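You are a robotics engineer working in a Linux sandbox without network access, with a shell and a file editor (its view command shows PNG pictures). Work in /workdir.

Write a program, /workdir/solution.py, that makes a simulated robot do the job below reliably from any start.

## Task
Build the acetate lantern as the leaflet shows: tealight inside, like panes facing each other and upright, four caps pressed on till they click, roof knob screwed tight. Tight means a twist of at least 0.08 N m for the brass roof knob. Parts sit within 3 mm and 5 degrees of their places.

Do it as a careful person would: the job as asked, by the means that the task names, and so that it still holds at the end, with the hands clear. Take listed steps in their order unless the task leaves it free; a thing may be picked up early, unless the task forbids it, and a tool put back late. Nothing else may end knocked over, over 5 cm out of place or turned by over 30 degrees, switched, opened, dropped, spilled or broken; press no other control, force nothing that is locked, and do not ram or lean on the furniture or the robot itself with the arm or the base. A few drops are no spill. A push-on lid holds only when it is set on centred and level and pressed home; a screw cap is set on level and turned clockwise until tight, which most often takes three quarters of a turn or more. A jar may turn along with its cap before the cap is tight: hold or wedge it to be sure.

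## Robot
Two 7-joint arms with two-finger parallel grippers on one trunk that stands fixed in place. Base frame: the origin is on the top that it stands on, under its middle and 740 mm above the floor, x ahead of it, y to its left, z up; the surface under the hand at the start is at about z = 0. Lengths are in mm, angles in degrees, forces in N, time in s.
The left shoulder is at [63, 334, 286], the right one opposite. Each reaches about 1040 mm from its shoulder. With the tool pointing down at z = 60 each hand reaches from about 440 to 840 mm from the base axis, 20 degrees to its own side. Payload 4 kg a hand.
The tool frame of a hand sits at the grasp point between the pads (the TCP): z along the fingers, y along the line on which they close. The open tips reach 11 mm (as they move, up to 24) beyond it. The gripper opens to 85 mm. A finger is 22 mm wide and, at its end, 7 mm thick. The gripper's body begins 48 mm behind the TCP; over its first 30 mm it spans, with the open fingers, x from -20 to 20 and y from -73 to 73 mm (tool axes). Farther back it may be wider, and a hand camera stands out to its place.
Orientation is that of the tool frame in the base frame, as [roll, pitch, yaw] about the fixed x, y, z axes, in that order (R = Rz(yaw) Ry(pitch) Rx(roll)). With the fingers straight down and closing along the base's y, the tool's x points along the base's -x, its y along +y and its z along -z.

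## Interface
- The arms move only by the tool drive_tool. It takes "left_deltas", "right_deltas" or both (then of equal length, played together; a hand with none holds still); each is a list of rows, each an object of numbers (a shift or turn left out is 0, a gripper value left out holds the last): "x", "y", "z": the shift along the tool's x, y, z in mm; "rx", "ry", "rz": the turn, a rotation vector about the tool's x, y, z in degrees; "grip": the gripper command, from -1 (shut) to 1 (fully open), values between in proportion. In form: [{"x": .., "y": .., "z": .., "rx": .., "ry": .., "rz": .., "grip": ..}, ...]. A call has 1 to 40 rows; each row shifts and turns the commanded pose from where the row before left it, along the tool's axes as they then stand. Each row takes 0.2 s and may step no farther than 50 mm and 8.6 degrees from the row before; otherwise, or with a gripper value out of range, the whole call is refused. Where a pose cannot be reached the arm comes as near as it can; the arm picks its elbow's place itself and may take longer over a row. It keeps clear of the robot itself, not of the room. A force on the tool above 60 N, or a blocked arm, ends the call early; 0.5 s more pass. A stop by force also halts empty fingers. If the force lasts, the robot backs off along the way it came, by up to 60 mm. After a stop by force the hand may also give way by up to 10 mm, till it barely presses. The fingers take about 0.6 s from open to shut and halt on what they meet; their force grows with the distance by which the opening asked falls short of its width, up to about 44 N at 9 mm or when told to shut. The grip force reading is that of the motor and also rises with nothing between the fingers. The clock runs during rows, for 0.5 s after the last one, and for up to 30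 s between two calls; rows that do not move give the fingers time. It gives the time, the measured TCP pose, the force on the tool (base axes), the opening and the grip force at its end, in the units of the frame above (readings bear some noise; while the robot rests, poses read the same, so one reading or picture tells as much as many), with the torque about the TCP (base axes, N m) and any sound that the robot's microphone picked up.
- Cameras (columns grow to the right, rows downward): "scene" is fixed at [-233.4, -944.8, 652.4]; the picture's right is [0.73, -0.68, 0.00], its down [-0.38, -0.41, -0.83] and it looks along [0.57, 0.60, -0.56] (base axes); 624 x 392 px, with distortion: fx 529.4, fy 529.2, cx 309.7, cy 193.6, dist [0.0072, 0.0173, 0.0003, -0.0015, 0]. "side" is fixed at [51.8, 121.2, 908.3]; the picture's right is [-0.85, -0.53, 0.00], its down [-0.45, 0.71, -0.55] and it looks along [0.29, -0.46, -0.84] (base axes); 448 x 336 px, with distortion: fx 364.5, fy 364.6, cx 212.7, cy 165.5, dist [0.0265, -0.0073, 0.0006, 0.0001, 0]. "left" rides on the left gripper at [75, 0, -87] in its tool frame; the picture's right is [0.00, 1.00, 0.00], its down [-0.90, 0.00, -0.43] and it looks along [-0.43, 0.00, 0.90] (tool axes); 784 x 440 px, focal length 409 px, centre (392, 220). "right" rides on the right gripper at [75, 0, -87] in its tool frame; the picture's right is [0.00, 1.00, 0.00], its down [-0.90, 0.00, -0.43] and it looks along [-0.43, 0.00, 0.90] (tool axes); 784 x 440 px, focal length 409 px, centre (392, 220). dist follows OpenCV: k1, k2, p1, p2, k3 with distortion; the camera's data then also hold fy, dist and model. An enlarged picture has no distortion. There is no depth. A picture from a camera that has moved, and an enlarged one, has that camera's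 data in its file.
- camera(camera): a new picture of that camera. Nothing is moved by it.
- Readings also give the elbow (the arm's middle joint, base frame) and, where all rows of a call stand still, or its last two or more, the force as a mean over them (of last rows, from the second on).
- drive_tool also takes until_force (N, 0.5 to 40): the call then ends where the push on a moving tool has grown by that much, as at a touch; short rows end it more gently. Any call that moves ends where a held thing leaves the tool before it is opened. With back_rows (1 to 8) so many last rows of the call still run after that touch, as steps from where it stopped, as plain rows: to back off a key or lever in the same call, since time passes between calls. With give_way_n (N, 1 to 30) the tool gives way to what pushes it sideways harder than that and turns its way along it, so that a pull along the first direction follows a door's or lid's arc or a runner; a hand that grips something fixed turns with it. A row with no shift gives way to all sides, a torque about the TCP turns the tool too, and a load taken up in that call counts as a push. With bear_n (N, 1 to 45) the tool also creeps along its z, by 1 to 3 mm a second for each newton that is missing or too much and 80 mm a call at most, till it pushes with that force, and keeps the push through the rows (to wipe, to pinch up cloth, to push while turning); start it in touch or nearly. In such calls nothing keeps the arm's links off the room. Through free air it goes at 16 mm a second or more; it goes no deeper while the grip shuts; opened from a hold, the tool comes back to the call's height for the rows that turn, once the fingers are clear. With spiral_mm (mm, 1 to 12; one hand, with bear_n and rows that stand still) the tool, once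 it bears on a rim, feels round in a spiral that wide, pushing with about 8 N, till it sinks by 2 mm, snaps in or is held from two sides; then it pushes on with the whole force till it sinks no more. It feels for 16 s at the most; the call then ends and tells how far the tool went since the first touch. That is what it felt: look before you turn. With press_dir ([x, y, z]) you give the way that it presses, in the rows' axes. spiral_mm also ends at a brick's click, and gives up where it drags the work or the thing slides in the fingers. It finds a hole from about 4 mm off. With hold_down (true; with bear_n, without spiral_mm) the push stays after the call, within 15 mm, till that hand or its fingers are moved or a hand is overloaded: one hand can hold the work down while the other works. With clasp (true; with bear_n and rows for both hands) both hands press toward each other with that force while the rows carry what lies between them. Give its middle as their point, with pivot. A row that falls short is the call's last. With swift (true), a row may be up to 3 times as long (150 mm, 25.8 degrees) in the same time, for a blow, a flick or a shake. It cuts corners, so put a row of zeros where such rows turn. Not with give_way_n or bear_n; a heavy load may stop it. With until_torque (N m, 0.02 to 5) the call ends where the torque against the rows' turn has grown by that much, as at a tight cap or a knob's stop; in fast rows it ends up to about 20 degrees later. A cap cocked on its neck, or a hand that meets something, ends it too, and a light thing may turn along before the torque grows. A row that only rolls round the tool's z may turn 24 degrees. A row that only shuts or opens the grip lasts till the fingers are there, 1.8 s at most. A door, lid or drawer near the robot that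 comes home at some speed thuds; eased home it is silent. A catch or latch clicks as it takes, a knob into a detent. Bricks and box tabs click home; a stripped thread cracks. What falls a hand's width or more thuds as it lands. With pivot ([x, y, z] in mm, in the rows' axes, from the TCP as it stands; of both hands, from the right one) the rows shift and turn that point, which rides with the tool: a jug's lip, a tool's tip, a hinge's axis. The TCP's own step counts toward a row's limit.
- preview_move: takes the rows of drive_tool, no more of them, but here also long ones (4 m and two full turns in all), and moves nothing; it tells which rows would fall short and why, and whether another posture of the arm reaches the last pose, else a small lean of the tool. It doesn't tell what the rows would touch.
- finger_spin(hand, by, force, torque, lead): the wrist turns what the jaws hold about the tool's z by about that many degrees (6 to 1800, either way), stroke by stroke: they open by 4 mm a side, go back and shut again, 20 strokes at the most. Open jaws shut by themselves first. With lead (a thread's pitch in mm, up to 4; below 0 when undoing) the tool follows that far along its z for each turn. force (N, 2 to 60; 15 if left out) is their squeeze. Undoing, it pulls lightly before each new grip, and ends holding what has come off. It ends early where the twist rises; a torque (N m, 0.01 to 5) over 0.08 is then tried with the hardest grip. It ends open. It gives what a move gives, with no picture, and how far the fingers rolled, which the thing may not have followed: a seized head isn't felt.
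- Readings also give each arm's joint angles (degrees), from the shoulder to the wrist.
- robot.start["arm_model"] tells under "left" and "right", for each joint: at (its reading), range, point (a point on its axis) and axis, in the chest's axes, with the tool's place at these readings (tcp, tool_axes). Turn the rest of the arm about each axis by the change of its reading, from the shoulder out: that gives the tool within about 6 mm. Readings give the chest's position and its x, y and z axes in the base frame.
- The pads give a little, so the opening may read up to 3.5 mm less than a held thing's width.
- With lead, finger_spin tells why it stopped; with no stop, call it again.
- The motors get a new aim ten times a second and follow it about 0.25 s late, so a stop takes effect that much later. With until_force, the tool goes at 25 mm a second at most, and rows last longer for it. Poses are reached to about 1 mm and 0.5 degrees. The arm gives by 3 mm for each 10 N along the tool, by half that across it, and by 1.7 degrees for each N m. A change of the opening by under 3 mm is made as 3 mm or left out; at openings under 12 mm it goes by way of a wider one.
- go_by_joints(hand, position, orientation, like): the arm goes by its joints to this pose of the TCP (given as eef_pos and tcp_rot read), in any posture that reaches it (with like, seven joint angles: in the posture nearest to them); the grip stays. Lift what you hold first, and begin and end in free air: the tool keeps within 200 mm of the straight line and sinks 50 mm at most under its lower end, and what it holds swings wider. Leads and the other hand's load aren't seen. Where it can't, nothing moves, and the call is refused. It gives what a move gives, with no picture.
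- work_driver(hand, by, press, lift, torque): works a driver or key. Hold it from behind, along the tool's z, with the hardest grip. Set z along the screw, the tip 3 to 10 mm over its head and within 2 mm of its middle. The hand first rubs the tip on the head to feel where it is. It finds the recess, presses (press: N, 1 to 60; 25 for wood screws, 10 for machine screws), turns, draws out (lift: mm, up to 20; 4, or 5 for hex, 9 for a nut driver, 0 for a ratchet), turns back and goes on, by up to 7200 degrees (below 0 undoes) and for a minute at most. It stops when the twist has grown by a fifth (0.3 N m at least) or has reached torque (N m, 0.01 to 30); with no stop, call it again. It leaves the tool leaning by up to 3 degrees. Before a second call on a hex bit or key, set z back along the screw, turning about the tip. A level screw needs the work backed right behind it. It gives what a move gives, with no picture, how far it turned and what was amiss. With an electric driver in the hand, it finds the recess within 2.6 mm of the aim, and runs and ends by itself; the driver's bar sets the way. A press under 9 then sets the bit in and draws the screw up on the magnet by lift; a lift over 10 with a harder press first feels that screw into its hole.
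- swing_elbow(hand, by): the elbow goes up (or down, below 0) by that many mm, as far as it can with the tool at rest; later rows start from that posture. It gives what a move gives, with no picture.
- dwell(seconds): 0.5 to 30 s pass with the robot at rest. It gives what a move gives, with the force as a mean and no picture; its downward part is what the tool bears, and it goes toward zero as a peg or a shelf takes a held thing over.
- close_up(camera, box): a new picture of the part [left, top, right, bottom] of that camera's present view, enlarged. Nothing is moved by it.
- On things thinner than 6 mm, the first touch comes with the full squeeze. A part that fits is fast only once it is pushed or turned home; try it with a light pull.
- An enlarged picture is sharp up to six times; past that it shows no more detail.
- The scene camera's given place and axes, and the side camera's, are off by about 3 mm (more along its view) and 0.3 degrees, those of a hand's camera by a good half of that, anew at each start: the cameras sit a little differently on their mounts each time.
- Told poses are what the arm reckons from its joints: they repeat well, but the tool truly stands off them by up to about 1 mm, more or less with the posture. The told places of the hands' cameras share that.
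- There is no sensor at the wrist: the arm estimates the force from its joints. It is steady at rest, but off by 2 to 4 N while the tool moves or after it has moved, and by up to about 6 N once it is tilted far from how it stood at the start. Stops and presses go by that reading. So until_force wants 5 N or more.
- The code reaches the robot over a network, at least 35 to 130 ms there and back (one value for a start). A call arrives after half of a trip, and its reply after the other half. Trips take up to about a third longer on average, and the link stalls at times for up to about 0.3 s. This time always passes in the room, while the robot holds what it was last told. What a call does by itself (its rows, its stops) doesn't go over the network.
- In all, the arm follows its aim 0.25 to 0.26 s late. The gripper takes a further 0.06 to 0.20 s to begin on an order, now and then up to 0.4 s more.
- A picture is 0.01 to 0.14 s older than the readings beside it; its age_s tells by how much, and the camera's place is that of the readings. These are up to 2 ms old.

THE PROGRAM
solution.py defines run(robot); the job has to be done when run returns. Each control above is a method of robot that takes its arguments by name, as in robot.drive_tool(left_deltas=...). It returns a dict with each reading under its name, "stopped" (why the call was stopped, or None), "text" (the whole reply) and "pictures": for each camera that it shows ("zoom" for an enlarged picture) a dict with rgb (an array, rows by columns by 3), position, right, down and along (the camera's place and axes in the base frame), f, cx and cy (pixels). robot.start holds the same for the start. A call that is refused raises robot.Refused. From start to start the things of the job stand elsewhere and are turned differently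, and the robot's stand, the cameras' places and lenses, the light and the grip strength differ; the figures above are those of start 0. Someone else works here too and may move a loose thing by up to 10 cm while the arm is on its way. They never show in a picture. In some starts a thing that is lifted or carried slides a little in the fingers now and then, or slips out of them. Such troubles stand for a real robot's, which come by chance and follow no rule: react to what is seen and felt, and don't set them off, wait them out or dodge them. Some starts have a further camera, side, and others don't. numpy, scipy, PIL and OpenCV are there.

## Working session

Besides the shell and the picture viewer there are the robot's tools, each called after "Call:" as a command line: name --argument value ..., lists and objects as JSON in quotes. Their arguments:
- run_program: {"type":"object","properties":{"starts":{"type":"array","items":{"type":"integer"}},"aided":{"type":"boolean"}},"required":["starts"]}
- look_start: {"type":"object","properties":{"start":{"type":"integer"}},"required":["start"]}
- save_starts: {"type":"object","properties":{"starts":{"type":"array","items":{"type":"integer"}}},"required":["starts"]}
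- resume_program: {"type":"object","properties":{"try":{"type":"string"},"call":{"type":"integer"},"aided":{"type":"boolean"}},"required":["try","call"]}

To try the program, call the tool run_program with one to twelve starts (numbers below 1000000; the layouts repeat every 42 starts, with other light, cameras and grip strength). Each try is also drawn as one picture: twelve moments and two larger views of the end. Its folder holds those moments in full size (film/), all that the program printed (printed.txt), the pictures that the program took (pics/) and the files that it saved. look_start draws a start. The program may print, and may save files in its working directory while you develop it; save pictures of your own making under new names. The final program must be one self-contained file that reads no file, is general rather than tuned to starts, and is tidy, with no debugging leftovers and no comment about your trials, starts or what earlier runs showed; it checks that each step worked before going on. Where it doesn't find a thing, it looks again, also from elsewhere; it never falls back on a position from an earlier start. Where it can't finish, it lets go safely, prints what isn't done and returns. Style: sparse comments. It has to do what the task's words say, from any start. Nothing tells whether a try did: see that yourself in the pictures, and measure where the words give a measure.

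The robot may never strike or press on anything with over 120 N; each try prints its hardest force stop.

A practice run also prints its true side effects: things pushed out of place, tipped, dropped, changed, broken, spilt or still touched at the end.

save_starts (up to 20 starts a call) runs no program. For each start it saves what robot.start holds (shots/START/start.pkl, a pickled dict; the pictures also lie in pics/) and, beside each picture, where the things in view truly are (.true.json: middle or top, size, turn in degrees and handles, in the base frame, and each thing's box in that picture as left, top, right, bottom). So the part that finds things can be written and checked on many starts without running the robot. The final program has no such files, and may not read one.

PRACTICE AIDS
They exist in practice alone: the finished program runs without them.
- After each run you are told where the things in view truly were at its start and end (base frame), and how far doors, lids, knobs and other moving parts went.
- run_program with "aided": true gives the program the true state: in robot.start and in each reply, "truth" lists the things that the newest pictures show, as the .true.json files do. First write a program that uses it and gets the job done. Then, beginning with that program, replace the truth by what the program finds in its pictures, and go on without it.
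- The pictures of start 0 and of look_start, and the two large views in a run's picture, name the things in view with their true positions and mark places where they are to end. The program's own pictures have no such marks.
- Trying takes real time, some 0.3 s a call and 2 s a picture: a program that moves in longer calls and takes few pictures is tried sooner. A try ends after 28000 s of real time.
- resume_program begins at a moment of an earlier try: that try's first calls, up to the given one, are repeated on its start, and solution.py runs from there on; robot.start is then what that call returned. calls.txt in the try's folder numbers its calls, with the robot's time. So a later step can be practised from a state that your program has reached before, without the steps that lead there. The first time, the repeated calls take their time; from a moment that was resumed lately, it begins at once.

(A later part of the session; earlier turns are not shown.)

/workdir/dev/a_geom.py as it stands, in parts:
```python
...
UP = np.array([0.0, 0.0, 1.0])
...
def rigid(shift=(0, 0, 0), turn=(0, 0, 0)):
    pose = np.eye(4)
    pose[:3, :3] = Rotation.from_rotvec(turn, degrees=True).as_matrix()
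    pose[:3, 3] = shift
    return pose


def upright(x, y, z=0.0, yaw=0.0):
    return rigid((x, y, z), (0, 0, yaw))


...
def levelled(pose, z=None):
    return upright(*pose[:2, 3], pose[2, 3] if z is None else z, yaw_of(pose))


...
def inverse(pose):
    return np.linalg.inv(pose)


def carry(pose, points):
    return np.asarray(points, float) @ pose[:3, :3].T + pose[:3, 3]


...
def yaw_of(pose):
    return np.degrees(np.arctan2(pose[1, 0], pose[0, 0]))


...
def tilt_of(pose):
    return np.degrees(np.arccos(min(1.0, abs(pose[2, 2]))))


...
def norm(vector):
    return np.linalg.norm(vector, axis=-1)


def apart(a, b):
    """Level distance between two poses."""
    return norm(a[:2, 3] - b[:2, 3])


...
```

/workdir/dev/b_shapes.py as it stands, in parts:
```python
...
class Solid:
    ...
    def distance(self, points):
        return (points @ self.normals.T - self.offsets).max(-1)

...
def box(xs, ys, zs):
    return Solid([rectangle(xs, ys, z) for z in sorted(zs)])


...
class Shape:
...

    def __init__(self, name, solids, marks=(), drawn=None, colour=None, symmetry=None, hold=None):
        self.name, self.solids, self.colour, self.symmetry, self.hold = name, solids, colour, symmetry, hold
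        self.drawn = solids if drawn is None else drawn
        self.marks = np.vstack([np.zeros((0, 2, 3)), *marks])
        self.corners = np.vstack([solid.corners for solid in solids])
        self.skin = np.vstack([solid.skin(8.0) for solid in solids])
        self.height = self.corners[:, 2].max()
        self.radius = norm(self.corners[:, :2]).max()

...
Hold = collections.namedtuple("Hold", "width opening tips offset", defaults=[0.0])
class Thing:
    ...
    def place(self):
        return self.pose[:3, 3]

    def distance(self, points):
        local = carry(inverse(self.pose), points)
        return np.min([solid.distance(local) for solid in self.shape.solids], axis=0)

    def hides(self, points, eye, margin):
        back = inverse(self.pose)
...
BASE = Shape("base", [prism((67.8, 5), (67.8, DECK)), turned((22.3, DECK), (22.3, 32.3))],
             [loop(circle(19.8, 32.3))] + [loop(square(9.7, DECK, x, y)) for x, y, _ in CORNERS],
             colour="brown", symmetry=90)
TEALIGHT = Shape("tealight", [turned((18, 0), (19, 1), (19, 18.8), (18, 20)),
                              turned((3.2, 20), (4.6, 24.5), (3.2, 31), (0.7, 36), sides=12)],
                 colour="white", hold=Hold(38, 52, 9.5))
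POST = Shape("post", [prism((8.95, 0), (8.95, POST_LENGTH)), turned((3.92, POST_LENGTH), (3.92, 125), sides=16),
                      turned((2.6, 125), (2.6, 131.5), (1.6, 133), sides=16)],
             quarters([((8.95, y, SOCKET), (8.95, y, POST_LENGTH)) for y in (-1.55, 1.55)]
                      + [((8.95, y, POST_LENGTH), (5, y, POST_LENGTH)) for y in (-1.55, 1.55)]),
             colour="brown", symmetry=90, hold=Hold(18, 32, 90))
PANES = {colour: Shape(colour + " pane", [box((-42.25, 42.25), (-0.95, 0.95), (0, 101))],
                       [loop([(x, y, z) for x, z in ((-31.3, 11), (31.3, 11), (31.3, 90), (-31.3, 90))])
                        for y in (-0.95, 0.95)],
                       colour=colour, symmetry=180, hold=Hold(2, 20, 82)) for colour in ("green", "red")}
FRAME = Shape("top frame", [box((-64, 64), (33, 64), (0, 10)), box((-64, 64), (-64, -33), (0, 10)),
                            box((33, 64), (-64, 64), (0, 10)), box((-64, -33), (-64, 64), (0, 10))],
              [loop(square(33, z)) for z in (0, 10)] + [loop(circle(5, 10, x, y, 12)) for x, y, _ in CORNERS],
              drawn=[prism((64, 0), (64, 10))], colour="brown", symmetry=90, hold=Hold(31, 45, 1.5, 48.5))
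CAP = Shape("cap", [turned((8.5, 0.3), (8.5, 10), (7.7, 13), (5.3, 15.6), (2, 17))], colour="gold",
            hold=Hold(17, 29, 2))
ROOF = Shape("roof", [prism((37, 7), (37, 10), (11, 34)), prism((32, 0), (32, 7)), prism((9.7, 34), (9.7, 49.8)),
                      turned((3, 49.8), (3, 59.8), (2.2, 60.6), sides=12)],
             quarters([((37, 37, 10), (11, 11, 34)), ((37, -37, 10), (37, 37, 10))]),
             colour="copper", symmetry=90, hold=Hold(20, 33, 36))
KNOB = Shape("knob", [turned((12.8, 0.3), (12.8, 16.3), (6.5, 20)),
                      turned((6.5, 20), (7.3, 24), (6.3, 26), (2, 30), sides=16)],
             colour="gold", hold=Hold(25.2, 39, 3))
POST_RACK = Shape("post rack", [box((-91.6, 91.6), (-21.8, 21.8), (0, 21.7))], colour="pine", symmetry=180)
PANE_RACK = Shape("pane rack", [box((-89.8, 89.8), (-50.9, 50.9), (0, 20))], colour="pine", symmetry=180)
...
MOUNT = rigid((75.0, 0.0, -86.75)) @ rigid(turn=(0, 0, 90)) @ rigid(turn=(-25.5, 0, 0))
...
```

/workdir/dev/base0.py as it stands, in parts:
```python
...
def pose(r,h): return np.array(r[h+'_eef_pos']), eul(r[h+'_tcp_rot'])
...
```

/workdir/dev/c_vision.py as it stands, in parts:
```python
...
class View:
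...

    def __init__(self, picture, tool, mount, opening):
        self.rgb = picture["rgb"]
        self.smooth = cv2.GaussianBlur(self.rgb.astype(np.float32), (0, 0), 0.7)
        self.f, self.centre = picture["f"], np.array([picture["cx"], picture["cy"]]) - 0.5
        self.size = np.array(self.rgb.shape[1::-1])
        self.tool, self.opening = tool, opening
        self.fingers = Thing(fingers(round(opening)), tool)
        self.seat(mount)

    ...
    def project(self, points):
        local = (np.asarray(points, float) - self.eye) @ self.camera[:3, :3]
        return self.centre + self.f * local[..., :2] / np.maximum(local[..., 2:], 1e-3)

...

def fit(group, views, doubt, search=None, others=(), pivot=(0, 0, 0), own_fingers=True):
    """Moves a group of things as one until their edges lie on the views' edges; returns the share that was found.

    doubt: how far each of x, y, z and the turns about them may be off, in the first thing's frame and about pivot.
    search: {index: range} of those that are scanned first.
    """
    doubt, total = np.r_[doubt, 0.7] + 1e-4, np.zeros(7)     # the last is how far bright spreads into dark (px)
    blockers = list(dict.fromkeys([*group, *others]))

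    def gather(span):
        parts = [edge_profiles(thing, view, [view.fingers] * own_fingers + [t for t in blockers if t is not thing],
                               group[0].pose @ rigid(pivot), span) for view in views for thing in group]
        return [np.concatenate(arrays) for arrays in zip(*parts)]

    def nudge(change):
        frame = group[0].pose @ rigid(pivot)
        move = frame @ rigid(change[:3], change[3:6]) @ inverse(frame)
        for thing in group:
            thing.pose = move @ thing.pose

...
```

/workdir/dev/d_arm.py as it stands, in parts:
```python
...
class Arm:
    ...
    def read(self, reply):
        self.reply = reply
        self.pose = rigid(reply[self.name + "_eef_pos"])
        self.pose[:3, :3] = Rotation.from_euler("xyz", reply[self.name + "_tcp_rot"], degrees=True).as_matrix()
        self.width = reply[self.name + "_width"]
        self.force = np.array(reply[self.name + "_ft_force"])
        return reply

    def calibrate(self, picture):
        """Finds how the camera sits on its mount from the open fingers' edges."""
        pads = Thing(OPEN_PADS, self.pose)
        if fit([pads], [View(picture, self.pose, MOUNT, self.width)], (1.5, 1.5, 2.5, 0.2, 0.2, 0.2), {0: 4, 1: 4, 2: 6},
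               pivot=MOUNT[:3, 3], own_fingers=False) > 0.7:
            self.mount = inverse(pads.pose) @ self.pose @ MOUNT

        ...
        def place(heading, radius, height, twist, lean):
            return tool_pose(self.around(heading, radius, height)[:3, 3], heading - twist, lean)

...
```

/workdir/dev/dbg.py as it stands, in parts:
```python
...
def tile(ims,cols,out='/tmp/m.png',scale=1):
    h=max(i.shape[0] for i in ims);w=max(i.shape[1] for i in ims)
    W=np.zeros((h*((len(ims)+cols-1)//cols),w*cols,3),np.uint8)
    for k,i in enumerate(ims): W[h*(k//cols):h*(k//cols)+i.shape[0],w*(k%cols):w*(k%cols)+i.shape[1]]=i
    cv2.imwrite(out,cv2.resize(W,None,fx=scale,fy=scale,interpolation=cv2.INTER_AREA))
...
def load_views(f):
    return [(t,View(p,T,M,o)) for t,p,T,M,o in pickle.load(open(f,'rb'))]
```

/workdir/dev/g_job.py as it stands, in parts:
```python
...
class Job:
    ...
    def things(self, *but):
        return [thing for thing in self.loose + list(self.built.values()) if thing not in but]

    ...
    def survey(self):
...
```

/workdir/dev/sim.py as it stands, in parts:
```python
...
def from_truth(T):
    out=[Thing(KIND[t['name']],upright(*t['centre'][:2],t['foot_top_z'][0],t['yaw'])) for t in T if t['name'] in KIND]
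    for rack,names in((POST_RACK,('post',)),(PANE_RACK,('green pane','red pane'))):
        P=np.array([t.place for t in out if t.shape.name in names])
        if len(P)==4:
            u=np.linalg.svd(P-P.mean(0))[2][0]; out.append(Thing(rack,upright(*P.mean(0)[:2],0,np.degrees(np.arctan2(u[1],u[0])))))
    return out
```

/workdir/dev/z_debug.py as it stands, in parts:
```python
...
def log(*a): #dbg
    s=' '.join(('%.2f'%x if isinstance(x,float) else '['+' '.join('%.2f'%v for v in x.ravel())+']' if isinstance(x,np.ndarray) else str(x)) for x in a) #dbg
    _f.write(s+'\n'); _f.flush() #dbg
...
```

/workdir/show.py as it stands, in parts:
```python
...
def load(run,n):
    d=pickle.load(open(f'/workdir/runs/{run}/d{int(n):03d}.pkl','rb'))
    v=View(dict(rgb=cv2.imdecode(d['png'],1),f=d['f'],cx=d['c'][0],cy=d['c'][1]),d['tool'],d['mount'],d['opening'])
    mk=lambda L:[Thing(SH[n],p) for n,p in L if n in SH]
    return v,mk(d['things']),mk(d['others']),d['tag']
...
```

View /tmp/m.png

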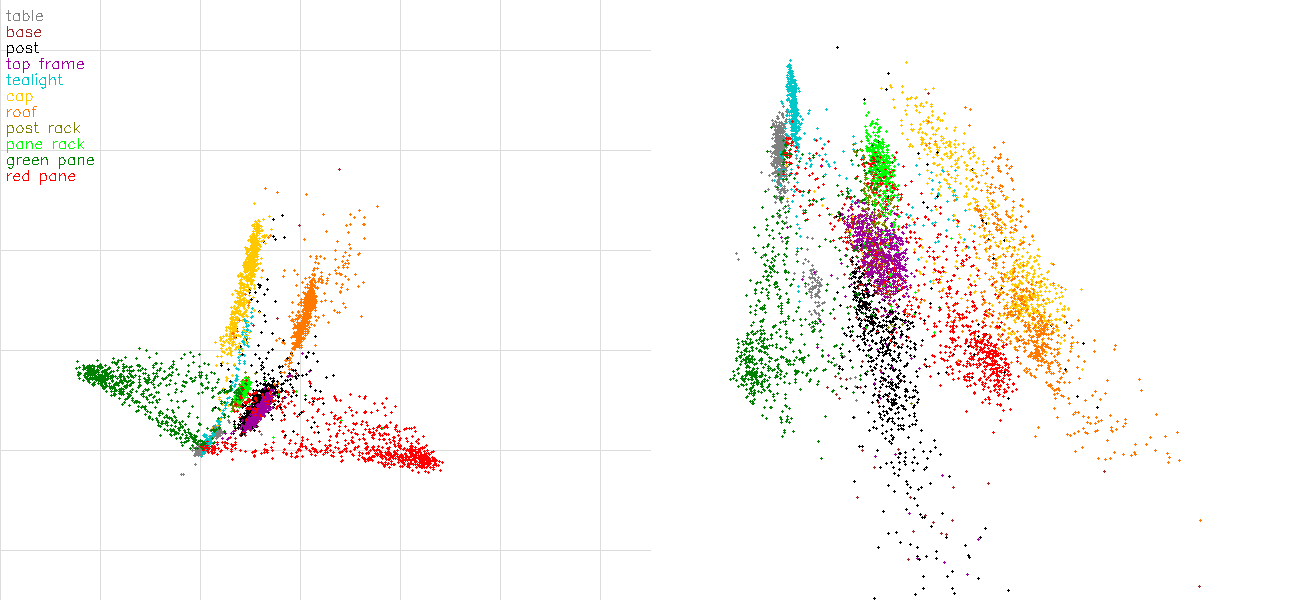

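```bash
cd /workdir && cat > dev/c2_find.py <<'E'


# ---------------------------------------------------------------- finding things on the table

CELL = 2.0
CHART = np.stack(np.meshgrid(np.arange(-40, 560, CELL), np.arange(-900, 760, CELL), [0.0]), -1)[:, :, 0]
# against the table's grey: the range of a colour's hue (degrees) and of its strength
COLOURS = {"brown": (18, 47, 0.2, 0.66), "pine": (47, 64, 0.24, 0.55), "gold": (63, 88, 0.42, 9),
           "copper": (42, 62, 0.62, 9), "red": (-20, 18, 0.35, 9), "green": (115, 180, 0.2, 9)}


def grey_of(views):
    """The logarithm of the table's colour in one camera."""
    level = np.log(np.vstack([view.smooth[::4, ::4].reshape(-1, 3) for view in views]) + 4)
    level = level[np.ptp(level, axis=1) < 0.18]
    light = level.mean(1)
    return np.median(level[abs(light - np.percentile(light, 70)) < 0.15], axis=0)


@functools.lru_cache(maxsize=24)
def colours_of(view):
    """A mask for each colour, and one of the bare table."""
    level = np.log(view.smooth + 4) - view.grey
    warm, yellow, light = level[..., 0] - level[..., 1], level[..., 1] - level[..., 2], level.mean(-1)
    hue, strength = np.degrees(np.arctan2(yellow, warm)), np.hypot(warm, yellow)
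    masks = {name: (a <= hue) & (hue < b) & (c <= strength) & (strength < d) for name, (a, b, c, d) in COLOURS.items()}
    backing = cv2.medianBlur(np.clip(light * 100 + 150, 0, 255).astype(np.uint8), int(view.f / 10) * 2 + 1) / 100 - 1.5
    masks["white"] = (strength < 0.2) & (light > -0.25) & (light + 2 * np.clip(warm, 0, 0.04) > backing + 0.14)
    busy = cv2.morphologyEx(light, cv2.MORPH_GRADIENT, np.ones((3, 3))) > 0.1
    masks["bare"] = (strength < 0.075) & (light > -0.5) & ~busy
    return masks


def silhouette(view, things):
    mask = np.zeros(view.size[::-1], np.uint8)
    for thing in things:
        for solid in thing.shape.filled:
            points = carry(thing.pose, solid.corners)
            points = points[view.depth(points) > 12]
            if len(points) > 2:
                cv2.fillConvexPoly(mask, cv2.convexHull(np.round(view.project(points) * 8).astype(np.int32)), 1, shift=3)
    return mask


def agreement(thing, views, others=()):
    """The share of a thing's silhouette that has its colour, less the share of a band round it."""
    sums = np.zeros(4)
    for view in views:
        body = silhouette(view, [thing])
        if body.any():
            band = int(4 * view.f / max(view.depth(thing.middle), 60)) * 2 + 1
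            open_air = silhouette(view, [view.fingers, *(t for t in others if t is not thing)]) == 0
            inner = open_air & (body > 0)
            outer = open_air & (body == 0) & (cv2.dilate(body, np.ones((band, band))) > 0)
            colour = colours_of(view)[thing.shape.colour]
            sums += colour[inner].sum(), inner.sum(), colour[outer].sum(), outer.sum()
    return sums[0] / (sums[1] + 20) - sums[2] / (sums[3] + 20)


class Chart:
    """Several views, merged into maps of the table."""

    def __init__(self, views):
        self.views, self.known = views, []
        self.cover([])

    def cover(self, things):
        """Leaves out what these things hide."""
        self.known += things
        self.open = [silhouette(view, [view.fingers, *self.known]) == 0 for view in self.views]
        self.layers = {}

    def layer(self, colour, z):
        """For each cell at that height: how many views show the colour, and how many show the cell."""
        if (colour, z) not in self.layers:
            self.layers[colour, z] = np.zeros((*CHART.shape[:2], 2), np.float32)
            for view, seen in zip(self.views, self.open):
                plane = np.array([[view.f, 0, view.centre[0]], [0, view.f, view.centre[1]], [0, 0, 1]])
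                plane = plane @ view.camera[:3, :3].T @ np.c_[CELL * np.eye(3, 2), CHART[0, 0] + UP * z - view.eye]
                image = np.dstack([colours_of(view)[colour] & seen, seen]).astype(np.float32)
                self.layers[colour, z] += cv2.warpPerspective(image, plane, CHART.shape[1::-1],
                                                              flags=cv2.INTER_LINEAR | cv2.WARP_INVERSE_MAP)
        return self.layers[colour, z]

    def candidates(self, shape, rest, count):
        """The likeliest poses of a shape that rests as given, anywhere on the chart and turned any way."""
        corners = carry(rest, shape.corners)
        low, high = corners[:, 2].min(), corners[:, 2].max()
        levels = max(1, min(3, int((high - low) / 12)))
        heights = np.round(low + (high - low) * (np.arange(levels) + 0.6) / (levels + 0.1))
        reach = int(norm(corners[:, :2]).max() / CELL) + 4
        patch = CHART[:2 * reach + 1, :2 * reach + 1] - CHART[reach, reach]
        period = 360 if tilt_of(rest) > 1 else shape.symmetry or 1
        best, best_yaw = np.zeros(CHART.shape[:2]), np.zeros(CHART.shape[:2])
        for yaw in np.arange(0, period, np.clip(200 / reach, 4, 30)):
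            thing, score = Thing(shape, upright(0, 0, 0, yaw) @ rest), 0
            for z in heights:
                depth = thing.distance((patch + UP * z).reshape(-1, 3)).reshape(patch.shape[:2])
                body = (depth < 0).astype(np.float32)
                band = cv2.dilate(body, np.ones((7, 7))) - cv2.dilate(body, np.ones((3, 3)))
                inner, outer = (cv2.filter2D(self.layer(shape.colour, z), -1, mask / (mask.sum() + 1e-6))
                                for mask in (body, band))
                score += inner[..., 0] / (inner[..., 1] + 0.3) - 0.7 * outer[..., 0] / (outer[..., 1] + 0.3)
            best_yaw[score > best] = yaw
            best = np.maximum(best, score)
        for _ in range(count):
            cell = np.unravel_index(best.argmax(), best.shape)
            if best[cell] > 0.2 * levels:
                yield Thing(shape, upright(*CHART[cell], best_yaw[cell]) @ rest)
                best[norm(CHART - CHART[cell]) < reach * CELL * 0.7] = 0

    def prove(self, thing, company=()):
        """Fits a candidate to the views; tells how well edges and colour bear it out."""
        turn = 5 if thing.shape.symmetry or tilt_of(thing.pose) > 1 else 0
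        share = fit([thing, *company], self.views, (6, 6, 0, 0, 0, turn), {0: 7, 1: 7, **({5: turn} if turn else {})},
                    self.known, frame=levelled(thing.pose))
        thing.proof = share, agreement(thing, self.views, [*self.known, *company]) #dbg
        return min(share, agreement(thing, self.views, [*self.known, *company]) + 0.2)
E
python3 - <<'E'
import re
s=open('/workdir/dev/b_shapes.py').read()
s=s.replace("def __init__(self, name, solids, marks=(), drawn=None, colour=None, symmetry=None, hold=None):","def __init__(self, name, solids, marks=(), drawn=None, filled=None, colour=None, symmetry=None, hold=None):")
s=s.replace("        self.drawn = solids if drawn is None else drawn\n","        self.drawn, self.filled = solids if drawn is None else drawn, filled or solids\n")
s=s.replace('''        return self.pose[:3, 3]

''','''        return self.pose[:3, 3]

    @property
    def middle(self):
        return carry(self.pose, UP * self.shape.height / 2)

''')
s=s.replace('''                        for y in (-0.95, 0.95)],
''','''                        for y in (-0.95, 0.95)],
                       filled=[box(xs, (-0.95, 0.95), zs) for xs, zs in PANE_BARS],
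''')
s=s.replace("PANES = {colour","PANE_BARS = [((-42.25, 42.25), zs) for zs in ((0, 11), (90, 101))] + [((31.3 * s, 42.25 * s), (0, 101)) for s in (-1, 1)]\nPANES = {colour")
s=s.replace("tips=90","tips=76").replace("Hold(18, 32, 90)","Hold(18, 32, 78)").replace("Hold(2, 20, 82)","Hold(2, 20, 68)")
open('/workdir/dev/b_shapes.py','w').write(s)
s=open('/workdir/dev/c_vision.py').read()
s=s.replace("def __init__(self, picture, tool, mount, opening):\n        self.rgb = picture[\"rgb\"]","def __init__(self, picture, tool, mount, opening, grey=None):\n        self.rgb, self.grey = picture[\"rgb\"], grey")
s=s.replace("others=(), pivot=(0, 0, 0), own_fingers=True):","others=(), frame=None, own_fingers=True):")
s=s.replace("may be off, in the first thing's frame and about pivot.","may be off, in frame (the first thing's if left out).")
s=s.replace("    blockers = list(dict.fromkeys([*group, *others]))\n","    blockers = list(dict.fromkeys([*group, *others]))\n    pivot = np.eye(4) if frame is None else inverse(group[0].pose) @ frame\n")
s=s.replace("group[0].pose @ rigid(pivot), span)","group[0].pose @ pivot, span)")
s=s.replace("""        frame = group[0].pose @ rigid(pivot)
        move = frame @ rigid(change[:3], change[3:6]) @ inverse(frame)""","""        axes = group[0].pose @ pivot
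        move = axes @ rigid(change[:3], change[3:6]) @ inverse(axes)""")
open('/workdir/dev/c_vision.py','w').write(s)
s=open('/workdir/dev/d_arm.py').read()
s=s.replace("pivot=MOUNT[:3, 3]","frame=self.pose @ rigid(MOUNT[:3, 3])")
open('/workdir/dev/d_arm.py','w').write(s)
E
cat > dev/t13.py <<'E'
for f in 'a_geom b_shapes c_vision c2_find dbg sim'.split(): exec(open(f'/workdir/dev/{f}.py').read())
sys.path.append("."); import truth_tab, time
run=sys.argv[1]; n=int(run.split('start')[1])
V=[v for t,v in load_views(f'runs/{run}/survey.pkl')]
for idx in((0,4,5),(1,2,3)):
    g=grey_of([V[i] for i in idx]); print(np.exp(g))
    for i in idx: V[i].grey=g
T=from_truth(truth_tab.things(n%42))
C=Chart(V)
for shape,cnt in((BASE,3),(FRAME,3),(POST_RACK,3),(PANE_RACK,3),(POST,6),(ROOF,3),(TEALIGHT,4),(KNOB,6),(CAP,9)):
    t0=time.time(); L=list(C.candidates(shape,upright(0,0,6*(shape is POST)),cnt)); t1=time.time()
    for t in L:
        p0=t.pose.copy(); s=C.prove(t); near=min(T,key=lambda o:apart(o.pose,t.pose)+(o.shape is not shape)*3)
        print(shape.name,t.place[:2],round(yaw_of(t.pose)),'moved %.1f'%apart(p0,t.pose),np.array(t.proof),near.shape.name,'%.1f'%apart(near.pose,t.pose))
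    print('   time %.1f %.1f'%(t1-t0,time.time()-t1))
pal=dict(brown=(40,40,140),pine=(120,200,220),gold=(0,255,255),copper=(0,120,255),red=(0,0,255),green=(0,200,0),white=(255,255,255),bare=(110,110,110))
ims=[]
for v in V[1:]:
    im=np.zeros_like(v.rgb)
    for k in reversed(pal): im[colours_of(v)[k]]=pal[k]
    ims.append(im)
tile([ims[i] for i in(0,1,3,4)],2,scale=.8)
E
python3 dev/t13.py 021_start15
```

```text
[138.48 138.77 127.13]
[146.83 140.85 130.04]
base [365.46  -6.17] 91 moved 4.9 [0.42 0.35] base 44.5
base [273.8    8.47] 57 moved 3.3 [0.27 0.19] base 49.7
base [322.71 -52.99] 91 moved 7.4 [0.35 0.35] base 46.0
   time 2.2 0.2
top frame [470.77 -15.73] 90 moved 1.3 [0.99 0.89] top frame 1.1
top frame [316.52   6.36] 71 moved 8.4 [0.32 0.23] base 14.1
top frame [550.42 -17.75] 87 moved 3.0 [0.35 0.12] top frame 80.5
   time 0.9 0.2
post rack [ 386.71 -138.77] 12 moved 5.5 [0.76 0.57] pane rack 28.3
post rack [222.9  122.78] 169 moved 1.6 [0.88 0.66] post rack 1.3
post rack [ 333.16 -221.29] 102 moved 7.4 [0.51 0.35] green pane 42.1
   time 1.8 0.1
pane rack [ 391.13 -167.87] 12 moved 2.1 [0.95 0.75] pane rack 2.8
pane rack [220.4  127.12] 8 moved 8.0 [0.27 0.31] post rack 3.7
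pane rack [ 457.24 -153.89] 12 moved 11.4 [0.69 0.36] red pane 2.6
   time 2.0 0.1
post [245.28 118.08] 80 moved 2.4 [0.89 0.58] post 1.0
post [196.31 127.  ] 17 moved 7.9 [0.73 0.4 ] post 2.9
post [289.96 109.63] 79 moved 1.6 [0.85 0.52] post 1.4
post [154.6  136.24] 7 moved 4.5 [0.72 0.58] post 1.0
post [309.34 -15.25] 70 moved 8.6 [0.36 0.02] base 14.3
post [245.31 115.92] 82 moved 14.0 [0.82 0.58] post 3.1
   time 0.9 0.2
roof [481.42 326.44] 4 moved 7.4 [0.85 0.79] roof 0.7
   time 1.5 0.0
tealight [132.61 -30.61] 0 moved 4.8 [0.77 0.77] tealight 0.9
tealight [407.96 670.38] 0 moved 6.0 [0.53 0.44] roof 351.1
tealight [415.49 700.27] 0 moved 4.5 [0.37 0.32] roof 379.0
tealight [482.56  -2.4 ] 0 moved 6.2 [0.35 0.26] top frame 17.8
   time 0.3 0.1
knob [366.04 190.32] 0 moved 0.3 [0.82 0.67] post 109.9
knob [416.87 604.64] 0 moved 4.4 [0.62 0.52] roof 285.0
knob [410.54 553.92] 0 moved 5.2 [0.63 0.53] roof 237.6
knob [181.51 -93.92] 0 moved 1.5 [0.58 0.24] cap 5.4
knob [ 190.51 -187.61] 0 moved 2.8 [0.54 0.25] cap 7.5
knob [ 171.7  -321.08] 0 moved 1.1 [0.47 0.26] cap 6.7
   time 0.2 0.1
cap [370.55 188.97] 0 moved 6.6 [0.71 0.38] post 112.1
cap [ 189.72 -195.98] 0 moved 0.3 [0.97 0.58] cap 1.2
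cap [ 165.35 -322.1 ] 0 moved 0.7 [0.96 0.56] cap 1.2
cap [ 244.06 -355.76] 0 moved 1.8 [0.97 0.54] cap 0.8
cap [415.33 599.18] 0 moved 5.9 [0.6  0.28] roof 280.0
cap [409.   546.43] 0 moved 3.0 [0.6  0.37] roof 230.9
cap [178.68 -98.39] 0 moved 0.8 [0.94 0.54] cap 0.8
cap [370.54 188.91] 0 moved 7.2 [0.67 0.38] post 112.1
cap [416.58 609.86] 0 moved 7.7 [0.62 0.39] roof 290.1
   time 0.1 0.2
```

```bash
cd /workdir && python3 - <<'E'
s=open('/workdir/dev/c2_find.py').read()
s=s.replace("""            thing, score = Thing(shape, upright(0, 0, 0, yaw) @ rest), 0
            for z in heights:
                depth = thing.distance((patch + UP * z).reshape(-1, 3)).reshape(patch.shape[:2])
                body = (depth < 0).astype(np.float32)
                band""","""            thing, score = Thing(shape, upright(0, 0, 0, yaw) @ rest), 0
            bodies = np.float32([thing.distance(patch + UP * z) < 0 for z in heights])
            for z, body in zip(heights, bodies):
                band""")
s=s.replace("score += inner[..., 0] / (inner[..., 1] + 0.3) - 0.7 * outer[..., 0] / (outer[..., 1] + 0.3)","score += body.sum() / bodies.sum() * (inner[..., 0] / (inner[..., 1] + 0.3)\n                                                      - 0.7 * outer[..., 0] / (outer[..., 1] + 0.3))")
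s=s.replace("> 0.2 * levels","> 0.2")
open('/workdir/dev/c2_find.py','w').write(s)
E
python3 dev/t13.py 021_start16 | grep -v time
```

```text
[155.46 153.15 145.76]
[137.08 139.6  136.2 ]
base [295.26  -7.98] 9 moved 0.7 [0.97 0.82] base 0.7
base [462.7   10.19] 3 moved 9.1 [0.43 0.53] top frame 5.8
base [373.84   2.81] 7 moved 7.6 [0.4  0.27] base 78.6
top frame [459.79   5.12] 3 moved 1.1 [0.93 0.89] top frame 0.2
top frame [556.3  10.6] 93 moved 3.1 [0.51 0.23] top frame 96.5
top frame [282.47  -6.78] 47 moved 9.6 [0.3  0.22] base 13.6
post rack [329.57 141.09] 169 moved 1.0 [0.88 0.7 ] post rack 0.4
post rack [ 359.74 -135.21] 8 moved 3.7 [0.72 0.54] pane rack 30.5
post rack [ 300.85 -214.23] 98 moved 6.3 [0.52 0.36] green pane 40.0
pane rack [ 361.87 -165.04] 8 moved 1.0 [0.94 0.75] pane rack 1.5
pane rack [330.   138.49] 12 moved 1.5 [0.36 0.37] post rack 3.0
pane rack [ 428.99 -155.58] 8 moved 11.1 [0.61 0.36] red pane 3.0
post [306.42 145.57] 79 moved 3.6 [0.87 0.55] post 0.7
post [261.8  153.74] 79 moved 1.8 [0.85 0.55] post 0.3
post [352.02 137.52] 76 moved 1.5 [0.87 0.59] post 0.5
post [397.1  128.99] 81 moved 1.3 [0.84 0.55] post 0.9
post [260.3  146.23] 81 moved 8.2 [0.67 0.5 ] post 8.0
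post [223.84  18.14] 12 moved 14.6 [0.42 0.01] base 76.7
roof [143.69 103.72] 67 moved 2.3 [0.96 0.83] roof 0.4
tealight [129.4  -25.21] 0 moved 1.6 [0.88 0.78] tealight 0.6
tealight [ 565.13 -201.42] 0 moved 8.5 [0.39 0.36] red pane 140.7
tealight [564.54 -15.31] 0 moved 9.4 [0.46 0.17] top frame 106.5
tealight [328.64 561.24] 0 moved 1.8 [0.58 0.45] post 412.7
knob [414.35 603.35] 0 moved 3.5 [0.51 0.53] post rack 469.5
knob [408.24 552.51] 0 moved 5.9 [0.59 0.56] post rack 418.4
knob [364.1  340.25] 0 moved 5.9 [0.67 0.44] post rack 201.7
knob [ 185.07 -114.69] 0 moved 5.4 [0.57 0.26] cap 9.3
knob [  85.3  -137.16] 0 moved 3.1 [0.67 0.25] cap 9.5
knob [ 179.28 -249.36] 0 moved 6.8 [0.55 0.15] cap 11.9
cap [360. 336.] 0 moved 0.0 [0.   0.49] post rack 196.8
cap [ 176.96 -261.54] 0 moved 1.9 [0.84 0.59] cap 0.5
cap [ 184.95 -123.22] 0 moved 1.6 [0.86 0.59] cap 0.8
cap [  79.62 -144.19] 0 moved 0.4 [1.   0.57] cap 0.9
cap [407.22 604.13] 0 moved 0.8 [0.7  0.39] post 469.0
cap [407.09 545.08] 0 moved 3.1 [0.55 0.33] post rack 410.9
cap [ 374. -276.] 0 moved 0.0 [0.   0.56] cap 1.0
cap [415.41 608.99] 0 moved 5.2 [0.55 0.36] post rack 475.3
cap [403.14 554.8 ] 0 moved 7.6 [0.55 0.22] post rack 419.8
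```

View /tmp/m.png

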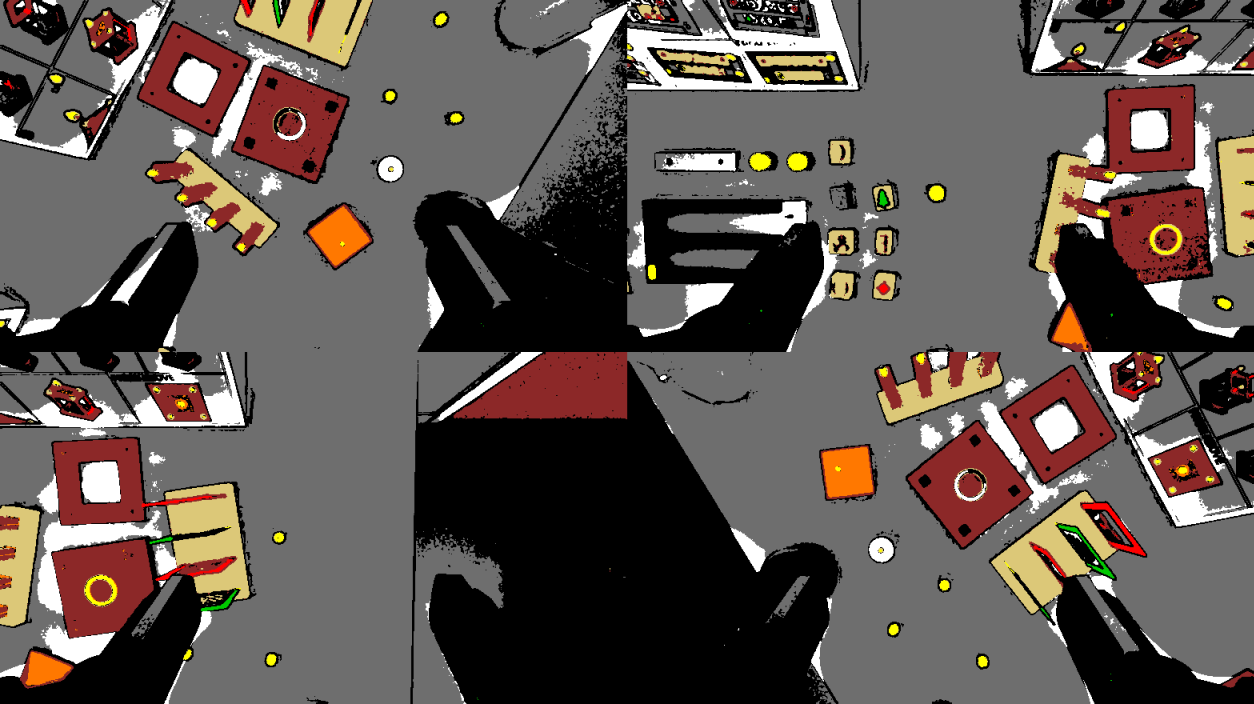

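```bash
cd /workdir && python3 - <<'E'
import pickle,numpy as np
for n in range(0,42,3):
    s=pickle.load(open(f'shots/{n}/start.pkl','rb')); print(n,s['left_eef_pos'],s['right_eef_pos'],np.round(s['left_joint angles']),s['left_tcp_rot'][2])
print([k for k in s])
E
```

```text
0 [374.0, -41.8, 279.1] [210.9, -781.2, 278.0] [ 37.  27. -20.  78.   9.  76. 122.] -179.9
3 [541.6, 42.8, 285.8] [467.7, -402.1, 327.6] [ 21.  38. -22.  59.  13.  85. 141.] -180.0
6 [434.0, 151.4, 350.3] [472.8, -268.4, 311.8] [ -7.  20. -47.  81.  14.  86. 141.] -179.9
9 [541.5, 46.1, 345.3] [507.5, -478.1, 287.0] [ 23.  37. -17.  49.  10.  96. 144.] 180.0
12 [542.2, 37.2, 341.8] [413.0, -353.6, 316.4] [ 24.  38. -18.  48.  11.  96. 143.] -180.0
15 [539.7, 66.8, 344.2] [462.7, -286.5, 300.2] [ 19.  35. -22.  53.  12.  94. 144.] 180.0
18 [452.2, -83.5, 328.1] [387.9, -582.8, 310.0] [ 51.  37.  10.  50.  -6.  94. 137.] 180.0
21 [536.3, 89.1, 265.8] [464.4, -389.8, 258.0] [ 11.  36. -29.  69.  17.  80. 141.] -179.9
24 [543.0, -27.3, 305.1] [208.6, -780.8, 272.5] [ 36.  43.  -2.  43.   1.  94. 143.] -179.9
27 [538.0, 74.8, 338.8] [379.7, -388.0, 318.8] [ 17.  35. -23.  55.  13.  93. 144.] -179.9
30 [373.3, -49.7, 352.0] [417.3, -585.2, 295.0] [ 51.  25.   0.  66.  -0.  89. 130.] -179.9
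33 [372.0, -58.3, 346.8] [209.8, -781.3, 293.0] [ 51.  26.  -0.  66.   0.  88. 129.] -179.9
36 [450.3, 91.0, 297.1] [499.4, -455.7, 339.1] [ 14.  24. -26.  81.  10.  78. 139.] 180.0
39 [543.4, 9.2, 289.6] [422.0, -343.1, 329.1] [ 26.  40. -16.  53.  10.  88. 140.] 180.0
['stopped', 'text', 't', 'left_eef_pos', 'left_tcp_rot', 'left_ft_force', 'left_ft_torque', 'left_width', 'left_finger_force', 'left_joint angles', 'left_elbow', 'right_eef_pos', 'right_tcp_rot', 'right_ft_force', 'right_ft_torque', 'right_width', 'right_finger_force', 'right_joint angles', 'right_elbow', 'chest position', 'chest axes', 'pictures', 'arm_model']
```

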